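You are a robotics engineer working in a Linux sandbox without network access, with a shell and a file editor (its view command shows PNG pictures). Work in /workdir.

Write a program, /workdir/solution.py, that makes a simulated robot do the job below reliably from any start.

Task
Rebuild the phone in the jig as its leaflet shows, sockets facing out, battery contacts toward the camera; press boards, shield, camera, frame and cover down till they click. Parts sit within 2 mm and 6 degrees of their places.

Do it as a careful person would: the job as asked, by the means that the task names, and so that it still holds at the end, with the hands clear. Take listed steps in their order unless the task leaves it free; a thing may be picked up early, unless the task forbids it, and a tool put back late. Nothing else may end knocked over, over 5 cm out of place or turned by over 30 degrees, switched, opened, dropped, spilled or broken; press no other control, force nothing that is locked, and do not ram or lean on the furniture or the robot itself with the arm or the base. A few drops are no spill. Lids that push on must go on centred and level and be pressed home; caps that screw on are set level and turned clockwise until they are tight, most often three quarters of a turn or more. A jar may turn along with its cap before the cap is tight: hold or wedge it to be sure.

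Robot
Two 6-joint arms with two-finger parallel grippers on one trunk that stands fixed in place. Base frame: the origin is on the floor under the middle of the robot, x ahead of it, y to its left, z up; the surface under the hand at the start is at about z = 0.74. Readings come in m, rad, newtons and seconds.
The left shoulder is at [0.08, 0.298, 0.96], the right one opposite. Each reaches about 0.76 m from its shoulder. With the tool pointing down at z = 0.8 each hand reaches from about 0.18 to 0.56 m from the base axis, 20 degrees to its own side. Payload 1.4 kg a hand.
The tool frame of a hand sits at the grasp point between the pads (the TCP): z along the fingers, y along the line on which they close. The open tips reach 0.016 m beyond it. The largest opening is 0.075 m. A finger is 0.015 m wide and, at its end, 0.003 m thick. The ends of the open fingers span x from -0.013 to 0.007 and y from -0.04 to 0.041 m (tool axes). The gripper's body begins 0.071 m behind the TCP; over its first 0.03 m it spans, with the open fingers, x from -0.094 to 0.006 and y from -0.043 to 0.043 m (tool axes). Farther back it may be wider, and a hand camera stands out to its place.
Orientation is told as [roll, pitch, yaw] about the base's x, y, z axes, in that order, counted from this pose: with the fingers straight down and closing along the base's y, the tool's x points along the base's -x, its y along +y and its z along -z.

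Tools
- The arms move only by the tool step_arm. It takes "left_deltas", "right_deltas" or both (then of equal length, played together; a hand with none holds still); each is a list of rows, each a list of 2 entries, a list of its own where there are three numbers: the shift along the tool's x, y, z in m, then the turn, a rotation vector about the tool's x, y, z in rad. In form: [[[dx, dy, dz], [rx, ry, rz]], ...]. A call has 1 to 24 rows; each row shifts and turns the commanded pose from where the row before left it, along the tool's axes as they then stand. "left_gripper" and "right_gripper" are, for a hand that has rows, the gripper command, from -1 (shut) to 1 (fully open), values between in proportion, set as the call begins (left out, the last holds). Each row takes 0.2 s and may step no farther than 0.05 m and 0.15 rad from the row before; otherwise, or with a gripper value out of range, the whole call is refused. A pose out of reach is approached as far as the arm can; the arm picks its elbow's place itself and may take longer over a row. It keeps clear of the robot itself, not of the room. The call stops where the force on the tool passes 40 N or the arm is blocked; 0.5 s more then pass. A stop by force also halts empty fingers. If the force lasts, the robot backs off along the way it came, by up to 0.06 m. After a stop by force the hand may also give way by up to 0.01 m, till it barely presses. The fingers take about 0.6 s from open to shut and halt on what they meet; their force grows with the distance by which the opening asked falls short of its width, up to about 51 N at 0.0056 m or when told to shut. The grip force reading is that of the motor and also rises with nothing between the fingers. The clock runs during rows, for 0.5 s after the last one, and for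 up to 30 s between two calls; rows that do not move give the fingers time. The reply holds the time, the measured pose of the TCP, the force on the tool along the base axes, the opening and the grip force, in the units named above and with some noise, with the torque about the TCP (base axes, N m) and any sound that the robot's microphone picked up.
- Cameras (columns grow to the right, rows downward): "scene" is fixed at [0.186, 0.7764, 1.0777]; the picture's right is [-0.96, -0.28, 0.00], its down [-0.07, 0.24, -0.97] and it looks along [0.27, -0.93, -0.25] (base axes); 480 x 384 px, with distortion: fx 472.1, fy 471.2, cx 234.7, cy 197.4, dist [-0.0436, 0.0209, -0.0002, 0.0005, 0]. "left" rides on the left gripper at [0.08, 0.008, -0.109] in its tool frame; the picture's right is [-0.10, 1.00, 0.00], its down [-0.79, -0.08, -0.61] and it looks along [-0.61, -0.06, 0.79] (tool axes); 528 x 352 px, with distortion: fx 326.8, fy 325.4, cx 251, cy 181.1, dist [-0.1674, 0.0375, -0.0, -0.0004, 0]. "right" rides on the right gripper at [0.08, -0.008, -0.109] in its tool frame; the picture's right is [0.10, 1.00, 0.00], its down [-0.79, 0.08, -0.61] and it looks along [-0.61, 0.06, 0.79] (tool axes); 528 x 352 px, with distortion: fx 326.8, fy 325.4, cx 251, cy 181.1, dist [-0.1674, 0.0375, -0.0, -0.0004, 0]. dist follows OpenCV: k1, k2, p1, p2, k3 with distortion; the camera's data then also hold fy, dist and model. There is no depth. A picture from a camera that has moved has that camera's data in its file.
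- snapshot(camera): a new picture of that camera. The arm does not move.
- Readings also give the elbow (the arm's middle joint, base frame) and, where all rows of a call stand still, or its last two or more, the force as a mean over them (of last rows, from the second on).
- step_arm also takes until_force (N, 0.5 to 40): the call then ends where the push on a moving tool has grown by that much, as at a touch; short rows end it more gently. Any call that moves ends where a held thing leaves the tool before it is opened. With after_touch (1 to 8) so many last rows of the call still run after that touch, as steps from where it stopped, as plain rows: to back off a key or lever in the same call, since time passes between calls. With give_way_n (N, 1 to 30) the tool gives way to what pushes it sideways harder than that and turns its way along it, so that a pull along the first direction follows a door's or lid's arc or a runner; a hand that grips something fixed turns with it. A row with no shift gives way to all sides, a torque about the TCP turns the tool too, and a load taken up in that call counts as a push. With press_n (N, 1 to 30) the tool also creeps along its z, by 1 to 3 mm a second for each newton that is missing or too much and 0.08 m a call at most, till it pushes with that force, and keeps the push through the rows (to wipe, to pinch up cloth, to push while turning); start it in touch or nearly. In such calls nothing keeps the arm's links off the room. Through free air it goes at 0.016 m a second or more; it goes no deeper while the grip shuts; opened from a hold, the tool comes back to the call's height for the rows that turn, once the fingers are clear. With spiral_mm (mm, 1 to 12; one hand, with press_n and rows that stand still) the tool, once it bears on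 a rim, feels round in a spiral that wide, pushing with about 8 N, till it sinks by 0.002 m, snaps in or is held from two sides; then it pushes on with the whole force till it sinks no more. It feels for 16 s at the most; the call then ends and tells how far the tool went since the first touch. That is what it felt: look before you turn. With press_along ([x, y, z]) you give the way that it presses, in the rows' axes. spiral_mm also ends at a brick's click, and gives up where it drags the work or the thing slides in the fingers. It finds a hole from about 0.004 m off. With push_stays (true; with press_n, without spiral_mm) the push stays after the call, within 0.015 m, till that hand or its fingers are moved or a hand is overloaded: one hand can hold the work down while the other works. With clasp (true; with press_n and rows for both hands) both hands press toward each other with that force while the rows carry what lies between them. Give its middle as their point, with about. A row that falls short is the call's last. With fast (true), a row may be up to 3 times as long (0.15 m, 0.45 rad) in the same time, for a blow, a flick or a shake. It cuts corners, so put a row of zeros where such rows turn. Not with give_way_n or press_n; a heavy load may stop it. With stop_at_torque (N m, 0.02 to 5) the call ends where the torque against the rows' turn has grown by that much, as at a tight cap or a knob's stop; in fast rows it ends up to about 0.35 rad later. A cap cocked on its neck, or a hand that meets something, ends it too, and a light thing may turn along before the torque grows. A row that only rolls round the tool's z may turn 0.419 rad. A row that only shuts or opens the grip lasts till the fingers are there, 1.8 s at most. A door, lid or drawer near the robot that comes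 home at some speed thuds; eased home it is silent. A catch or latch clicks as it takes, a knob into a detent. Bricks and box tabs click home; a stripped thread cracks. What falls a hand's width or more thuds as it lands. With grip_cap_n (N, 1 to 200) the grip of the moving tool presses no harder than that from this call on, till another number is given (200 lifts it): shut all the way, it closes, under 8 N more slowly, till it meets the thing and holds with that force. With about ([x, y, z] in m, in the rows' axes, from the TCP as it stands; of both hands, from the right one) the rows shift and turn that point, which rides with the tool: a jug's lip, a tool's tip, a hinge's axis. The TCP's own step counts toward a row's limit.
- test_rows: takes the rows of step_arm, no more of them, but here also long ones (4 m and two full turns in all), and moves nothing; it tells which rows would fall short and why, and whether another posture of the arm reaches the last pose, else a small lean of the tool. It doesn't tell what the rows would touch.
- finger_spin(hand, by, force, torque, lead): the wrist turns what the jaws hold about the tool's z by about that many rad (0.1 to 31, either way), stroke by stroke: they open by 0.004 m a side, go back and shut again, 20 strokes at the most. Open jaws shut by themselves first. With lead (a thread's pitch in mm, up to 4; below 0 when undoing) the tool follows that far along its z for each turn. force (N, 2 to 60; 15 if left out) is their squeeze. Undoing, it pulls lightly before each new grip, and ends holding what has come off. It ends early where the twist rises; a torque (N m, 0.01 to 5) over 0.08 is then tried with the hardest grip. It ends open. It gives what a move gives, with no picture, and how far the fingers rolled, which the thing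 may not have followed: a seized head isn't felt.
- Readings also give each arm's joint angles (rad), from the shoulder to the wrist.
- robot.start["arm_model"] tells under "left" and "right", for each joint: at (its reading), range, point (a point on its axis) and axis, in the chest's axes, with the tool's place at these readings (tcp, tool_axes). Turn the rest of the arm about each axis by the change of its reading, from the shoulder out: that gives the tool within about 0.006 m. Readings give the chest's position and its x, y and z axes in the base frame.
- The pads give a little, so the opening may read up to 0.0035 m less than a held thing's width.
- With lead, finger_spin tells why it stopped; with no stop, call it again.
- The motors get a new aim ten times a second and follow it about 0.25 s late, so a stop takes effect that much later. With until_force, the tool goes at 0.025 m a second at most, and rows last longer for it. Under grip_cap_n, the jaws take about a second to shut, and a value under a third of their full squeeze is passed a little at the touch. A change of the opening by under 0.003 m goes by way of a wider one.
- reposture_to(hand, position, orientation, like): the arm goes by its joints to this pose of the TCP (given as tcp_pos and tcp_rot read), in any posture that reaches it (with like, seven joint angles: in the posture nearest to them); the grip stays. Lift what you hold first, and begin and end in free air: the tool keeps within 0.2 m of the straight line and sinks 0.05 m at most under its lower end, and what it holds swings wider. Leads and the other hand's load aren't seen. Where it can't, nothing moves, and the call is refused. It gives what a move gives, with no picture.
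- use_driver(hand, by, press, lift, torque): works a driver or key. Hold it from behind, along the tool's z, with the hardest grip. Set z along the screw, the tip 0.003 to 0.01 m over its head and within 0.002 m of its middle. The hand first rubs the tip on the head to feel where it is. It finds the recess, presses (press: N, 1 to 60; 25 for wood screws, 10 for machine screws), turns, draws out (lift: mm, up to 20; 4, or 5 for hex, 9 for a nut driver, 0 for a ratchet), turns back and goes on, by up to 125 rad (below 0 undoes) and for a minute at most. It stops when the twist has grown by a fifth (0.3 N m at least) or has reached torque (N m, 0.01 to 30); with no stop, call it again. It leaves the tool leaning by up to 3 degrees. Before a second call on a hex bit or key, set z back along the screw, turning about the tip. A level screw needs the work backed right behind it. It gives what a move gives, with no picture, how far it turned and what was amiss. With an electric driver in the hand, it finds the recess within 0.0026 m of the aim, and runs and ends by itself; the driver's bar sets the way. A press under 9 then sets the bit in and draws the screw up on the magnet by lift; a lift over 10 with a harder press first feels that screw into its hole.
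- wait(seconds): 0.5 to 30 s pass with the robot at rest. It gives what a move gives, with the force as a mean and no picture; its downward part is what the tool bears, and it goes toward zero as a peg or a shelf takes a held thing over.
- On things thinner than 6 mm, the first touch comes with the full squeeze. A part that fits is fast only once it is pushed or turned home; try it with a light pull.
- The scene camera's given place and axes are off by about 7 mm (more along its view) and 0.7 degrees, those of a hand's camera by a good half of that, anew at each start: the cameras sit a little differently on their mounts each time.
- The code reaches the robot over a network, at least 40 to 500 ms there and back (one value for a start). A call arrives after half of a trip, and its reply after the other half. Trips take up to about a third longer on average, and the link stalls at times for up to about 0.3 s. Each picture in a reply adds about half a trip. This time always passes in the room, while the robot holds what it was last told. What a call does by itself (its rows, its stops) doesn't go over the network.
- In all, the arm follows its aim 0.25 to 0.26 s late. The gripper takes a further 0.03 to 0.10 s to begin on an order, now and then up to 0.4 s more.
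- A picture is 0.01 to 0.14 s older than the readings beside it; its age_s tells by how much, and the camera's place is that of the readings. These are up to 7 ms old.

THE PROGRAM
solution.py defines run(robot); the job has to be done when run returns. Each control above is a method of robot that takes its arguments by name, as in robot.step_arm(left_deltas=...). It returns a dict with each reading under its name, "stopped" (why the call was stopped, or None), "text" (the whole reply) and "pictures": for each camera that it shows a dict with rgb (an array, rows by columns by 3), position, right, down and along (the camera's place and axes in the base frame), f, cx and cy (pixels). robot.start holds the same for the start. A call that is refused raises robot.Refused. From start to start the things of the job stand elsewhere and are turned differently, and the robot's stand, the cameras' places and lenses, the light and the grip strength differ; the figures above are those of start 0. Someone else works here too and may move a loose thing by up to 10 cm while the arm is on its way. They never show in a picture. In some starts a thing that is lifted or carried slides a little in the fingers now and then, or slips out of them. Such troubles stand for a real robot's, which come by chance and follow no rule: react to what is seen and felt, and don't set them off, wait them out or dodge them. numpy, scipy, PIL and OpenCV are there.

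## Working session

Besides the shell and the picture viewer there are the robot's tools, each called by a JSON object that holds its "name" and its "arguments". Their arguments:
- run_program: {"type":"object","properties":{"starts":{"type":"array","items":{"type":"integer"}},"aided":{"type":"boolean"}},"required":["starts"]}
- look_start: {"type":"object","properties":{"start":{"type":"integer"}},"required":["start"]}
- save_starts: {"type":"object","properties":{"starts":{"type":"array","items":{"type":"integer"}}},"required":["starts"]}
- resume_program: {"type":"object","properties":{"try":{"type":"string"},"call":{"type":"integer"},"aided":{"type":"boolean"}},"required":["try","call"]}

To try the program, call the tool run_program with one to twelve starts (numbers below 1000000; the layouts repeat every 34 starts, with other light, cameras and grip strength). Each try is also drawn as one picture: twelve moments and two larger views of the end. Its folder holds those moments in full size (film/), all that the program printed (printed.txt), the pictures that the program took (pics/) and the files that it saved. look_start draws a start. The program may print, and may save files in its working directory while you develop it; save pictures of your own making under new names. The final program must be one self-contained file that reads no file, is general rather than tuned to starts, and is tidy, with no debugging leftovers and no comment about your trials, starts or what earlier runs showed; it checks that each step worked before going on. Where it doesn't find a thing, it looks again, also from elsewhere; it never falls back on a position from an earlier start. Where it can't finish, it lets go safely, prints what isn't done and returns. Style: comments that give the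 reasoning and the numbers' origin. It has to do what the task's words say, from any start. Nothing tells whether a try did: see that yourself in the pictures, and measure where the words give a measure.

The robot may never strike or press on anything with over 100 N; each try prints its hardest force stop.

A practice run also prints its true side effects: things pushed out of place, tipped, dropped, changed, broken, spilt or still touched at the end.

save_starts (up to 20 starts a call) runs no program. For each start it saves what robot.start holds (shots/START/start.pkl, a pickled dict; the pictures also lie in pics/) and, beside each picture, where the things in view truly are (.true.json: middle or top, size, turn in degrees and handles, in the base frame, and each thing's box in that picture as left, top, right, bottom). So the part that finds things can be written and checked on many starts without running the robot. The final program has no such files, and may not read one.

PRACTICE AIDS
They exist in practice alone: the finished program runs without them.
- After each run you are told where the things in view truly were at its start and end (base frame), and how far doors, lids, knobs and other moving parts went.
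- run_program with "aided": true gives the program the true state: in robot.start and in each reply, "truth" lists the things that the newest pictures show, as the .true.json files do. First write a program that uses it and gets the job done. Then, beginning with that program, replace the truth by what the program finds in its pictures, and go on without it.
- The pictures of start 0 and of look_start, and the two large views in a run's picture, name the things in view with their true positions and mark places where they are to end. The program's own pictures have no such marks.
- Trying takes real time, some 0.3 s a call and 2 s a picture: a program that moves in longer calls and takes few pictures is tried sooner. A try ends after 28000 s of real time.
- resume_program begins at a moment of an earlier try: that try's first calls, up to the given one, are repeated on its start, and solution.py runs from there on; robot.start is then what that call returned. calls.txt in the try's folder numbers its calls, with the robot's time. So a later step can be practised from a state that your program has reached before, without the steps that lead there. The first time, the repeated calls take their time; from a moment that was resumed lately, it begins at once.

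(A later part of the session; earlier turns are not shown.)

```bash
cd /workdir; cat src/d_arm.py
```

```text
# ---------------------------------------------------------------------------------------------
# Moving. "Tool" is the TCP as it is read, "hand" is where the fingers truly are.

TABLE = 740.0
CRUISE = 825.0          # height of the TCP between places: 45 mm under the tips is left above the finished phone
DOWN = np.diag([-1.0, 1.0, -1.0])
# Between the tips' corners on the camera's side, the lowest ones when tilted. They touch 1.4 mm beyond their visible end.
TIP = np.array([6.5, 0.0, 17.4])


class Trouble(Exception):
    """A step did not work; it may work from a new look."""


def tool_axes(heading, tilt):
    """Fingers that close level and lean from straight down toward that heading (degrees)."""
    return turn([0, 0, np.radians(heading)]) @ turn([0, -np.radians(tilt), 0]) @ DOWN


def line(start, end, step=40.0):
    """Poses from start to end, within the 50 mm and 0.15 rad that a row may take."""
    twist = twist_between(start, end)
    count = int(max(1, np.ceil(np.linalg.norm(twist[:3]) / step), np.ceil(np.linalg.norm(twist[3:]) / 0.13)))
    return [moved(start, twist * (i + 1) / count) for i in range(count)]


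class Linkage:
    """An arm's joints, as robot.start tells them."""

    def __init__(self, start, side):
        model = start["arm_model"][side]
        chest = pose(1000 * np.array(start["chest position"]), np.array(start["chest axes"]).T)
        self.used = [i for i, (low, high) in enumerate(model["range"]) if high > low]
        self.rest, self.range = np.array(model["at"])[self.used], np.array(model["range"])[self.used]
        self.range[2, 0] = 0.3      # the arm is straight at about 0.25 rad; below that the elbow would bend the other way
        self.points = apply(chest, 1000 * np.array(model["point"])[self.used])
        axes = np.array(model["axis"])[self.used] @ chest[:3, :3].T
        self.axes = axes / np.linalg.norm(axes, axis=1, keepdims=True)
        self.tool = chest @ pose(1000 * np.array(model["tcp"]), Rotation.from_matrix(np.array(model["tool_axes"]).T).as_matrix())

    def forward(self, joints):
        """The tool's pose, and its twist for each joint's turn."""
        chain, points, axes = np.eye(4), [], []
        for point, axis, angle in zip(self.points, self.axes, joints - self.rest):
            points.append(apply(chain, point))
            axes.append(chain[:3, :3] @ axis)
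            rotation = turn(axis * angle)
            chain = chain @ pose(point - rotation @ point, rotation)
        tool = chain @ self.tool
        return tool, np.vstack([np.cross(axes, tool[:3, 3] - np.array(points)).T, np.transpose(axes)])

    def solve(self, tool, joints=None):
        """The joints that come nearest to that pose, and by how much they miss it (mm, with 200 mm to a rad)."""
        joints, weights = self.rest if joints is None else joints, np.repeat([1, 200], 3)
        for _ in range(40):
            reached, jacobian = self.forward(joints)
            miss, jacobian = weights * twist_between(reached, tool), weights[:, None] * jacobian
            if np.linalg.norm(miss) < 0.05:
                break
            # Damped by the miss itself, so that a pose out of reach does no harm.
            step = np.linalg.solve(jacobian.T @ jacobian + (10 + miss @ miss) * np.eye(6), jacobian.T @ miss)
            joints = np.clip(joints + step, *self.range.T)
        return joints, np.linalg.norm(miss)

    def reaches(self, tool):
        """With room for the command to lead the tool. With its elbow bent by under 0.6 rad the arm does not keep still."""
        joints, miss = self.solve(tool)
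        return miss < 0.3 and joints[2] > 0.6 and (np.abs(joints[:, None] - self.range) > 0.06).all()


class ReadingError:
    """The twist about the TCP that takes the camera from where it is read to where it is.

    It is a Gaussian process over the pictures so far. Its parts: offsets of the joints (the stated
    2 to 6 degrees), the camera's mount, a sag that changes smoothly with posture, a drift from
    picture to picture, the links' bending while the hand pushes (0.4 mm a newton), and the error in
    the first fix of the site that is looked at.
    """

    JOINTS, MOUNT, SITE = 0.028, spread(4, 0.4), spread((12, 12, 0.3), (0.05, 0.05, 2))
    SAG, NEAR_SAG, DRIFT, BENDING = spread(2.5, 0.4), spread(0.5, 0.1), spread(0.4, 0.06), spread(0.8, 0.2)

    def __init__(self, linkage, mount):
        self.linkage, self.mount = linkage, mount
        self.samples, self.errors, self.noises = [], [], []
        self.inverse_kernel, self.kernel = np.zeros((0, 0)), np.zeros((0, 0))

    def sample(self, joints, site, age, pushing):
        tool, jacobian = self.linkage.forward(joints)
        pivot = pose(-tool[:3, 3])
        return dict(joints=joints, time=len(self.samples) - 1 + age, fix=site.fix, pushing=pushing,
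                    arm=np.hstack([self.JOINTS * jacobian, adjoint(pivot @ tool @ self.mount) @ np.sqrt(self.MOUNT)]),
                    site=adjoint(pivot @ site.base.pose) @ np.sqrt(self.SITE))

    def covariance(self, a, b):
        apart = np.sum((a["joints"] - b["joints"]) ** 2)
        return (a["arm"] @ b["arm"].T + (a["fix"] is b["fix"]) * a["site"] @ b["site"].T
                + self.SAG * np.exp(-apart / (2 * 0.7 ** 2)) + self.NEAR_SAG * np.exp(-apart / (2 * 0.15 ** 2))
                + self.DRIFT * 0.5 ** abs(a["time"] - b["time"])
                + self.BENDING * a["pushing"] * b["pushing"] * 0.8 ** abs(a["time"] - b["time"]))

    def with_samples(self, sample):
        return np.hstack([np.zeros((6, 0))] + [self.covariance(sample, other) for other in self.samples])

    def learn(self, joints, site, error, noise, pushing=False):
        sample = self.sample(joints, site, 1, pushing)
        cross = self.with_samples(sample)
        self.kernel = np.block([[self.kernel, cross.T], [cross, self.covariance(sample, sample) + noise]])
        self.inverse_kernel = np.linalg.inv(self.kernel)
        self.samples.append(sample)
        self.errors.extend(error)

    def predict(self, joints, site, age=0, pushing=False):
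        """The error and its spread; age counts the pictures since the last one."""
        sample = self.sample(joints, site, age, pushing)
        cross = self.with_samples(sample)
        gain = cross @ self.inverse_kernel
        return gain @ np.array(self.errors), self.covariance(sample, sample) - gain @ cross.T


class Arm:
    STIFFNESS = 1000 * np.array([80, 80, 80, 12, 10, 10])       # N mm a rad, from the force read at known leads
    PLAY = 0.0055       # rad by which the first joint's motor turns before the arm follows; no weight takes that up

    def __init__(self, robot, side, sounds):
        self.robot, self.side, self.sounds = robot, side, sounds
        self.linkage = Linkage(robot.start, side)
        self.slack, self.swing = 0.0, self.linkage.rest[0]
        self.read(robot.start)
        self.command, self.held, self.eased = self.tool, None, False
        self.pushing, self.load = False, np.zeros(3)        # whether the tips may be in touch, and the push asked of them
        picture = Picture(robot.start["pictures"][side])
        self.mount = inverse(self.tool) @ picture.pose
        self.error = ReadingError(self.linkage, self.mount)

        # The fingers' place before the camera is found from their own edges, as that of a carried thing.
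        self.fingers = Thing("fingers", fingers_shape(self.gap))
        self.fingers.pose, self.fingers.carried = inverse(self.mount) @ pose([0, 0, -2]), True
        self.fingers.spread = spread((4, 3, 5), 0.4)
        view = best_view(picture, picture.pose, self.tool[:3, 3], spread(0, 0), [self.fingers], good=0.7)
        self.fingers.pose, self.fingers.spread = view.pose_of(self.fingers), view.spread_of(self.fingers)

    def read(self, reply):
        side = self.side
        axes = Rotation.from_euler("xyz", reply[side + "_tcp_rot"]).as_matrix() @ DOWN
        tool = pose(1000 * np.array(reply[side + "_tcp_pos"]), axes)
        # The joints' own readings are rounded to 0.5 mm at the tips; the tool's is finer.
        self.joints = self.linkage.solve(tool, np.array(reply[side + "_joint angles"])[self.linkage.used])[0]
        self.slack = np.clip(self.slack + self.swing - self.joints[0], -self.PLAY / 2, self.PLAY / 2)
        self.swing = self.joints[0]
        self.tool = moved(tool, self.slack * self.linkage.forward(self.joints)[1][:, 0])
        self.gap, self.force = 1000 * reply[side + "_finger_gap"], np.array(reply[side + "_force"])
        self.listen(reply)

    def listen(self, reply):
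        for heard in re.findall("heard: (.*)", reply.get("text", "")):
            self.sounds.extend(re.findall("[a-z]+", heard))

    def picture(self):
        # Shut on nothing, the pads give way by about 1 mm each while the gap reads 0.
        self.fingers.reshape(fingers_shape(self.gap if self.gap > 0.2 else -2))
        reply = self.robot.snapshot(camera=self.side)
        self.listen(reply)
        return Picture(reply["pictures"][self.side])

    def camera(self, site, age=0):
        """Where the camera truly is, and the spread of that about the TCP."""
        error, error_spread = self.error.predict(self.joints, site, age, self.pushing)
        return moved(self.tool, error) @ self.mount, error_spread

    def hand(self, site):
        return self.camera(site)[0] @ self.fingers.pose

    def tool_for(self, hand, site):
        """The reading at which the hand will truly have that pose."""
        true_tool = tool = hand @ inverse(self.mount @ self.fingers.pose)
        joints = None
        for _ in range(3):
            joints = self.linkage.solve(tool, joints)[0]
            tool = moved(true_tool, -self.error.predict(joints, site)[0])
        return tool

    def command_turned(self, change):
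        joints = self.linkage.solve(self.command, self.joints)[0]
        return self.linkage.forward(joints + change)[0] @ inverse(self.linkage.forward(joints)[0]) @ self.command

    def move(self, poses, gap=None, **options):
        """Commands those poses in turn. After a stop the command is the reading."""
        if gap is not None:
            options[self.side + "_gripper"] = float(np.clip(gap / 37.5 - 1, -1, 1))
        if gap is not None and self.eased:
            options["grip_cap_n"], self.eased = 200, False
        for first in range(0, len(poses), 24):
            rows, before = [], self.command
            for target in poses[first:first + 24]:
                twist, self.command = to_twist(inverse(self.command) @ target), target
                rows.append([(twist[:3] / 1000).tolist(), twist[3:].tolist()])
            try:
                reply = self.robot.step_arm(**{self.side + "_deltas": rows}, **options)
            except self.robot.Refused as refusal:
                self.command = before
                raise Trouble(refusal) from None
            self.read(reply)
            if reply["stopped"]:
                self.command, self.pushing, self.load = self.tool, False, np.zeros(3)
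                raise Trouble(reply["stopped"])

    def grip(self, gap):
        self.move([self.command] * 2, gap)

    def ease(self, force):
        """Squeezes with no more than that (N) till the fingers are moved."""
        self.move([self.command], grip_cap_n=force)
        self.eased = True

    def travel(self, tool, gap=None):
        """Straight up to the cruising height, then by the joints to a place at or above it."""
        start = raised(self.command, max(0, CRUISE - self.command[2, 3]))
        tool = raised(tool, max(0, CRUISE - tool[2, 3]))
        first, last = self.linkage.solve(start, self.joints)[0], self.linkage.solve(tool)[0]
        poses = line(self.command, start, 15)
        count = int(np.ceil(np.abs(last - first).max() / 0.085))
        for share in np.linspace(0, 1, count + 1)[1:]:
            between = self.linkage.forward(first + share * (last - first))[0]
            poses += line(poses[-1], raised(between, max(0, CRUISE - between[2, 3])), 45)
        self.move(poses, gap)

    def shift(self, tool, step=8):
        """Moves the command by what the reading lacks of that pose, so that the sag stays allowed for."""
        self.move(line(self.command, moved(self.command, twist_between(self.tool, tool)), step))

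    def step(self, miss, frame, window):
        """Adds most of a missing twist (mm and degrees, in that frame) to the command.

        The joints stick and then jump by 1 to 3 mm at the tips, so they are turned as little as will
        do. The window tells how much each entry of the twist matters.
        """
        slopes = adjoint(inverse(frame) @ pose(self.tool[:3, 3])) @ self.linkage.forward(self.joints)[1]
        slopes *= (DEGREES / window)[:, None]
        change = np.linalg.solve(slopes.T @ slopes + np.diag(0.03 * (slopes ** 2).sum(0)), slopes.T @ (miss / window))
        self.move(line(self.command, self.command_turned(0.8 * change), 5))

    def creep(self, tool, frame, window):
        """Steps toward a reading till it is missed by less than the window, or till something is heard."""
        heard = len(self.sounds)
        for _ in range(10):
            miss = DEGREES * to_twist(inverse(frame) @ tool @ inverse(self.tool) @ frame)
            if (np.abs(miss) < window).all() or len(self.sounds) > heard:
                return
            self.step(miss, frame, np.array(window))

    def bear(self, force):
        """Has the fingertips push with that much more force (N) than before the first call.

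        Merely lowering the command would bend the soft wrist and let the tips slide off. So each
        joint's command leads by its share of the torque, divided by its stiffness.
        """
        tool, jacobian = self.linkage.forward(self.joints)
        change, self.load, self.pushing = force - self.load, np.array(force, float), True
        torque = jacobian.T @ np.r_[change, np.cross(tool[:3, :3] @ TIP, change)]
        target = self.command_turned(torque / self.STIFFNESS)
        self.move(line(self.command, target, 6) + [target])

    def relax(self):
        """Takes back the push that is read. The joints' friction, 1 N or more, keeps the hand from rising by that."""
        for _ in range(3):
            if self.pushing and self.force[2] > 0.9:
                self.bear(np.array([0, 0, self.load[2] + self.force[2]]))
        self.pushing, self.load = False, np.zeros(3)

    def lift(self):
        """Rises from among the parts.

        The shoulder sticks for some 0.03 rad, in which the other joints would swing the tips by 15 mm.
        So it alone turns, till the tips are above the parts.
        """
        self.relax()
        clear = self.tool[2, 3] + 7
        for change in (0.03, 0.015, 0.015, 0.015):
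            if self.tool[2, 3] < clear:
                self.move([self.command_turned([0, -change, 0, 0, 0, 0])])
        self.move(line(self.command, raised(self.command, 20), 10))
```

```bash
cd /workdir; cat src/e_bench.py
```

```text
# ---------------------------------------------------------------------------------------------
# The bench: what stands where.

REACH = (250, 775, -525, 525)       # the stretch of the table in which the arms can work


class Part(Thing):
    """A part of the phone, and how it is handled.

    home:   where it lies on its board
    seat:   where it belongs, on the chassis
    hold:   x and y of the middle of what the fingers take it by
    widths: its width there along x and along y; None where the fingers have no room
    tips:   the least and the most height of the fingertips over its underside
    rim:    the height, over its seat, of the wall that it goes into or over
    press:  where it is pressed till it clicks; None if it only lies in its pocket
    """

    def __init__(self, name, solids, home, seat, widths, tips, rim, hold=(0, 0), press=None):
        super().__init__(name, solids)
        self.home, self.seat, self.widths, self.tips = home, pose(seat), widths, tips
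        self.rim, self.hold, self.press = rim, hold, press
        self.half = np.abs(self.corners[:, :2]).max(0)
        # A lid is hooked over the phone's far end and then shut, so it is steered by its far edge; the others by their middle.
        self.lid = self.half[1] > 50
        self.lead = pose([0, self.half[1] * self.lid, 0])
        self.round = name == "buzzer"
        self.alike = {"buzzer": 1, "camera": 90, "shield": 180, "speaker": 180}.get(name, 360)     # degrees after which it looks the same
        self.site, self.clicked = None, False
        self.misses = 0         # how many times running the jaws have shut on nothing where it was seen
        self.mistaken = []      # places where something else was taken for it
        self.former = None      # its pose in the hand before it was last seen to slide

    def entry(self, height, beyond=0.0):
        """Its pose on the way in, from its seat. A lid may lie beyond that, and has its near end up by 0.1 rad."""
        return pose([0, beyond * self.lid, height]) @ self.lead @ pose(axes=turn([-0.1 * self.lid, 0, 0])) @ inverse(self.lead)


class Site:
    """The jig or a board, standing level on the mat, with the things that go with it."""

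    def __init__(self, base, foot, layout):
        self.base, self.foot, self.layout = base, foot, layout
        self.parts = list(layout)
        self.fix = None

    @property
    def things(self):
        return [self.base] + self.parts

    def receive(self, part):
        part.site, part.carried = self, False
        self.parts.append(part)

    def give_up(self, part):
        part.site = None
        self.parts.remove(part)


def make_parts():
    """In the leaflet's order."""
    return [
        Part("logic board", logic_shape(), pose((-46, 39.5, 14.15)), (0.05, 8.8, 4.95), (15.8, 13.9), (0.3, 2.1), 0.3, (13, 14.85), (0, 14.85, 0.75)),
        Part("shield", shield_shape(), pose((34, 56, 12)), (-11, 23.6, 5.45), (20.3, 16.3), (0.9, 2.1), 1.9, press=(0, 0, 2.65)),
        Part("camera", camera_shape(), pose((-8, -14, 13.95)), (0.05, 46.1, 3.2), (11.8, 11.8), (1.7, 3.3), 1.7, press=(0, 0, 7.1)),
        Part("buzzer", buzzer_shape(), pose((40, -14, 13.9)), (17.15, 46.7, 3.6), (10.7, 10.7), (0.3, 1.9), 1.3),
        Part("earphone socket", earphone_shape(), pose((-56, -14, 14)), (-17.55, 46.45, 3.1), (8.8, 13.8), (1.3, 3), 1.8),
        Part("port board", port_shape(), pose((-42, -60, 14.05)), (-10.45, -47.95, 3.5), (8.6, 12), (1, 2.5), 1.5, (0.5, 0), (0.5, 0, 3.95)),
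        Part("speaker", speaker_shape(), pose((22, -60, 13.9)), (14.05, -48, 3.2), (16.8, 12.1), (1.3, 3), 1.9),
        Part("frame", frame_shape(), pose((-46, 27, 11.25)), (0.1, -0.1, 2.2), (59.1, None), (-1.2, 2), 2.6, (0, -28), (0, 14, 7.7)),
        Part("battery", battery_shape(), pose((0, -76, 13.85), yaw=90), (-4.4, -15.7, 3.5), (39.4, 45.6), (2.3, 3.9), 6.4),
        Part("cover", cover_shape(), pose((46, 25, 11.8)), (0.1, -0.1, 6.25), (58.8, None), (0.6, 2.6), 3.6, (0, -28), (0, 0, 4.85)),
    ]


class Bench:
    AT_REST = spread((0.7, 0.7, 0.05), (0.1, 0.1, 1.5))     # a part on its post, or the chassis in the jig
    WANDER = spread((0.15, 0.15, 0.01), (0.02, 0.02, 0.2))  # added for each picture, as their errors are alike
    NUDGED = spread((4, 4, 0.5), (1, 1, 8))
    SLID = spread((0.2, 1, 2.5), (8, 0.5, 0.5))     # x is the line on which the fingers close
    WANDER_IN_HAND = spread(0.08, 0.05)

    def __init__(self, robot):
        self.sounds = []
        self.arms = [Arm(robot, side, self.sounds) for side in ("left", "right")]
        self.built = {}         # the parts in the phone, with their poses on the chassis
        self.parts = make_parts()
        self.chassis = Thing("chassis", chassis_shape())
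        self.jig = Site(Thing("jig", jig_shape()), TABLE + 24, {self.chassis: np.eye(4)})
        self.boards = [Site(Thing("white board", white_board_shape()), TABLE, {part: part.home for part in self.parts[:7]}),
                       Site(Thing("grey board", grey_board_shape()), TABLE, {part: part.home for part in self.parts[7:]})]
        self.sites = [self.jig] + self.boards
        for site in self.sites:
            for thing in site.parts:
                thing.site = site

    def build_in(self, part):
        """A part that has clicked sits within 0.3 mm of its seat, which is closer than it can be measured."""
        self.jig.give_up(part)
        offset = to_twist(inverse(self.chassis.pose @ part.seat) @ part.pose)
        self.built[part] = part.seat @ from_twist(offset * (0 if part.clicked else 0.7))
        self.rebuild()

    def single_out(self, part):
        part.pose = self.chassis.pose @ self.built.pop(part)
        self.jig.receive(part)
        self.rebuild()

    def rebuild(self):
        """What is in the phone moves with the chassis, so it is seen as one thing with it."""
        self.chassis.reshape(chassis_shape() + [solid.placed(at) for part, at in self.built.items() for solid in part.solids])

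    def park(self, arm):
        side = 1 if arm.side == "left" else -1
        tool = pose([230, 340 * side, 1000], tool_axes(0, 0))
        if np.linalg.norm(arm.tool[:3, 3] - tool[:3, 3]) > 60:
            arm.travel(tool)

    def take_turn(self, arm):
        for other in self.arms:
            if other is not arm:
                self.park(other)

    def overlook(self, arm, point, distance=270, heading=0, least_tilt=0):
        """Takes the camera to where it has that point in the part of its picture that the fingers leave free."""
        self.take_turn(arm)
        ray = np.array([0, -0.25, 1]) / np.hypot(0.25, 1)
        for tilt in range(least_tilt, 46, 5):
            tool = pose(axes=tool_axes(heading, tilt))
            camera = tool @ arm.mount
            sight = camera[:3, :3] @ ray
            tool[:3, 3] = point - camera[:3, 3] - sight * max(distance, (point[2] - camera[2, 3] - CRUISE) / sight[2])
            if arm.linkage.reaches(tool):
                arm.travel(tool, None if arm.held else 75)
                return True
        return False

    def seek(self, arm, site, picture):
        """Looks for a site all over a picture; gives the view that fits, or None."""
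        camera = picture.pose
        hiding = [thing for thing in (arm.fingers, arm.held) if thing]
        known = site.fix is not None
        offsets = {thing: inverse(site.base.pose) @ thing.pose if known else site.layout[thing] for thing in site.parts}
        offsets[site.base] = np.eye(4)
        solids = [solid.placed(offsets[thing]) for thing in site.things for solid in thing.solids]

        def matches(limits, yaws, count):
            plan = Plan(picture, camera, [(thing, thing.pose) for thing in hiding], limits, TABLE + 12, 3.5)
            return plan.matches(solids, site.foot, yaws, 175, count=count)

        places = matches(REACH, range(0, 360, 10), 4)
        if known:
            places += matches(span(150, 150, *site.base.pose[:2, 3]), yaw_of(site.base.pose) + np.array([-8, 0, 8]), 1)
        best = None
        for at in places:
            copies = [copy.copy(thing) for thing in site.things]
            for thing, twin in zip(site.things, copies):
                twin.pose, twin.spread = at @ offsets[thing], self.AT_REST * (thing is not site.base)
            # The match has fixed the direction to the site. Its distance and slant are as poor as the readings.
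            ray, camera_spread = at[:3, 3] - camera[:3, 3], spread(4, (2.5, 2.5, 4))
            camera_spread[:3, :3] += 0.04 ** 2 * np.outer(ray, ray)
            view = best_view(picture, camera, at[:3, 3], camera_spread, copies, hiding, restarts=1)
            if best is None or view.merit > best.merit:
                best = view
        # Wrong matches come to a merit of about 0, an emptied board to 50. A first fix is to rest on more than that.
        if best is None or best.merit < (35 if known else 100) or best.support(*best.traced) < (0.5 if known else 0.55):
            return None
        return best

    def sight(self, arm, site, picture):
        """Finds a site anew, and fixes its pose if it had none or has been moved."""
        view = self.seek(arm, site, picture)
        if view is None:
            return False
        seen_from = inverse(view.poses[0]) @ view.camera
        if site.fix is not None:
            camera, camera_spread = arm.camera(site, 1)
            miss = twist_between(camera @ inverse(arm.mount), site.base.pose @ seen_from @ inverse(arm.mount))
            if miss @ np.linalg.solve(camera_spread + spread(2, 0.5), miss) > 30:
                site.fix = None
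        if site.fix is None:
            site.fix, site.base.pose = object(), view.poses[0]
            believed = arm.camera(site, 1)[0] @ inverse(seen_from)
            site.base.pose = pose([*believed[:2, 3], site.foot], yaw=yaw_of(believed))
        for thing, twin, at in zip(site.parts, view.traced[1:], view.poses[1:]):
            thing.pose, thing.spread = site.base.pose @ inverse(view.poses[0]) @ at, self.AT_REST
        true_tool = site.base.pose @ seen_from @ inverse(arm.mount)
        arm.error.learn(arm.joints, site, twist_between(arm.tool, true_tool), spread(1.5, 0.4))
        return True

    def survey(self):
        """Sweeps the mat within reach, each arm its own half, till the jig and both boards are found."""
        left, right = self.arms
        for arm, x, y in [(left, 520, 150), (right, 540, -150), (left, 580, 0), (right, 520, -300), (left, 500, 300),
                          (right, 620, 30), (left, 420, 100), (right, 420, -100), (left, 650, 200), (right, 650, -200)]:
            if all(site.fix for site in self.sites):
                return
            if self.overlook(arm, np.array([x, y, TABLE]), 360):
                picture = arm.picture()
                for site in self.sites:
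                    if site.fix is None:
                        self.sight(arm, site, picture)
        missing = [site.base.name for site in self.sites if site.fix is None]
        if missing:
            raise Trouble("not found: " + ", ".join(missing))

    def acquaint(self, arm, site):
        """An arm that has not seen a site yet is off by too much for the edges alone."""
        if not any(sample["fix"] is site.fix for sample in arm.error.samples):
            self.resight(arm, site)

    def resight(self, arm, site):
        for distance, heading in ((290, 0), (380, 0), (320, 30), (320, -30)):
            if self.overlook(arm, site.base.pose[:3, 3], distance, heading) and self.sight(arm, site, arm.picture()):
                return
        raise Trouble(f"the {site.base.name} is not to be seen")

    @staticmethod
    def slide(arm, at_tips):
        """Carries a spread from the fingertips, with x across them and z upright, to the held part."""
        hand = inverse(arm.held.pose) @ arm.fingers.pose
        carry = adjoint(pose(apply(hand, TIP), yaw=np.degrees(np.arctan2(hand[1, 1], hand[0, 1]))))
        return carry @ at_tips @ carry.T

    def look(self, arm, site):
        """Takes a picture and brings the camera's pose and those of the things in it up to date."""
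        picture = arm.picture()
        carried = [thing for thing in (arm.fingers, arm.held) if thing]
        for thing in site.parts:
            thing.spread = thing.spread + self.WANDER
        for thing in carried:
            thing.spread = thing.spread + self.WANDER_IN_HAND
        camera, camera_spread = arm.camera(site, 1)
        unsure = np.trace(camera_spread[:3, :3]) > 3 ** 2
        view = best_view(picture, camera, arm.tool[:3, 3], 2 * camera_spread, site.things + carried, good=0.55, restarts=5 * unsure)
        held = arm.held
        # An edge behind a held part can feign a slide, so its former pose is heard again in each picture.
        if held and held.former is not None and view.anew(held, held.former, held.spread).merit > view.merit_of(held):
            held.pose, held.former = held.former, None
            view = View(picture, camera, arm.tool[:3, 3], 2 * camera_spread, view.traced, guess=view.unknowns)
        for index, part in enumerate(view.traced):
            if isinstance(part, Part) and view.sought[index] > 10 and (part.carried or view.support(part) < 0.3):
                wider = part.spread + (self.slide(arm, self.SLID) if part.carried else self.NUDGED)
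                second = view.anew(part, part.pose, wider, 2)
                # If the part has not moved, the wider spread alone gains up to about 2 and 0.04 for each point.
                if second.merit > view.merit_of(part) + 2.5 + 0.05 * second.sought[0] and second.support(*second.traced) > 0.4:
                    guess = view.unknowns.copy()
                    part.former, part.spread, guess[1 + index] = part.pose, wider, second.unknowns[1]
                    view = View(picture, camera, arm.tool[:3, 3], 2 * camera_spread, view.traced, guess=guess)
        # A right fit finds 0.35 to 0.8 of the edges, a wrong one up to 0.35. Less will do if it is close to what was expected.
        view.trusted = view.support(*site.things) > (0.3 if np.sum(view.unknowns[0] ** 2) < 6 else 0.42)
        if view.trusted:
            arm.error.learn(arm.joints, site, twist_between(arm.tool, view.camera @ inverse(arm.mount)), 0.5 * view.spread_of(),
                            arm.pushing)
            carried += site.parts
        for thing in carried:
            if view.support(thing) > 0.3:
                thing.pose, thing.spread = view.pose_of(thing), view.spread_of(thing)
        return view

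    def weigh(self, part, views, guess, guess_spread):
        """Fits a part in the phone to several views, from a guess of its pose on the chassis. Gives merit, pose and spread."""
        merit = 0
        for view in views:
            chassis = view.pose_of(self.chassis)
            fit = view.anew(part, chassis @ guess, guess_spread)
            merit, guess, guess_spread = merit + fit.merit, inverse(chassis) @ fit.poses[0], fit.spread_of(*fit.traced) + self.WANDER
        return merit, guess, guess_spread

    def nearest_site(self, point):
        return min(self.sites, key=lambda site: np.linalg.norm(site.base.pose[:2, 3] - point[:2]))

    def spot(self, arm, part, view, target):
        """Seeks a part round a point, lying on whatever is there. Gives its pose, or None."""
        picture, camera, last = view.picture, view.camera, part.pose
        others = [thing for site in self.sites for thing in site.things if thing is not part]
        placed = [(thing, inverse(camera) @ thing.pose) for thing in others]
        hiding = [(arm.fingers, arm.fingers.pose)] + [(thing, at) for thing, at in placed if isinstance(thing, Part)]
        plan = Plan(picture, camera, hiding, span(105, 105, *target[:2]), TABLE + 6 + part.height, max(0.7, part.half.max() / 16))
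        # Metal may look darker than it is, which comes to the same as a brighter ground.
        grounds = MAT_COLOUR, (165, 165, 162), (250, 250, 245), (70, 72, 75)
        guesses = [board.base.pose @ part.home for board in self.boards if part in board.layout]
        for at in (at for ground in grounds for at in plan.matches(part.solids, TABLE + 6, range(0, 360, 15), 70, ground, 5)):
            # It rests on the highest thing that lies behind it in the picture, or else on the mat.
            points = apply(inverse(camera) @ at, part.corners[::3] * [0.6, 0.6, 0] + [*(0.4 * np.array(part.hold)), 0])
            behind = apply(camera, points * (cast(points[:, :2] / points[:, 2:], placed)[0] / points[:, 2])[:, None])
            foot = max(TABLE, np.percentile(behind[:, 2], 85))
            ray = raised(at, part.height)[:3, 3] - camera[:3, 3]
            top = camera[:3, 3] + ray * (foot + part.height - camera[2, 3]) / ray[2]
            guesses += [pose([*top[:2], foot], yaw=yaw) for yaw in (yaw_of(at), yaw_of(last))]

        fits = []
        for at in guesses:
            # Of the turns that look alike, the one nearest to its last is the likeliest.
            twin = copy.copy(part)
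            twin.pose = pose(at[:3, 3], yaw=yaw_of(at) + part.alike * np.round((yaw_of(last) - yaw_of(at)) / part.alike))
            twin.spread = spread((2, 2, 1.5), (4, 4, 8))
            fit = View(picture, camera, at[:3, 3], spread(0, 0), [twin], others + [arm.fingers])
            apart = np.linalg.norm([at[:2, 3] - place[:2, 3] for place in [last] + part.mistaken], axis=1)
            doubt = apart[0] / 30 + 8 * np.sum(apart[1:] < 6)
            if fit.support(twin) > 0.4 and fit.merit > doubt + 2:
                twin.pose, twin.spread = fit.poses[0], fit.spread_of(twin)
                fits.append((fit.merit - doubt, doubt, twin))

        # Edges that the known things explain as well speak for nothing, so what counts is the whole picture's gain.
        def merit(things):
            return View(picture, camera, target, spread(0, 0), others + things, [arm.fingers]).merit

        bare = merit([])
        gains = [(merit([twin]) - bare - doubt, twin.pose) for _, doubt, twin in sorted(fits, key=lambda fit: -fit[0])[:8]]
        gain, at = max(gains, key=lambda pair: pair[0], default=(0, None))
        return at if gain > 2 else None

    def search(self, part):
        """Looks for a part round the place where it was last, from ever farther around."""
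        around = [(0, 0, 0), (0, 0, 30), (0, 0, -30), (-80, 0, 0), (0, 100, 0), (0, -100, 0), (80, 0, 0),
                  (-90, 130, 0), (-90, -130, 0), (70, 170, 0), (70, -170, 0), (-180, 0, 0), (0, 0, 15)]
        for x, y, heading in around:
            target = np.r_[part.pose[:2, 3] + [x, y], TABLE + 6]
            site = self.nearest_site(target)
            for arm in sorted(self.arms, key=lambda arm: np.linalg.norm(arm.linkage.points[0] - target)):
                self.acquaint(arm, site)
                if self.overlook(arm, target, 170 + part.half.max(), heading, 0 if x or y else 20):
                    at = self.spot(arm, part, self.look(arm, site), target)
                    if at is not None:
                        part.pose, part.spread = at, spread((1.5, 1.5, 1), (2, 2, 8))
                        return self.nearest_site(part.pose[:3, 3]).receive(part)
                    break
        raise Trouble(f"the {part.name} is not to be found")
```

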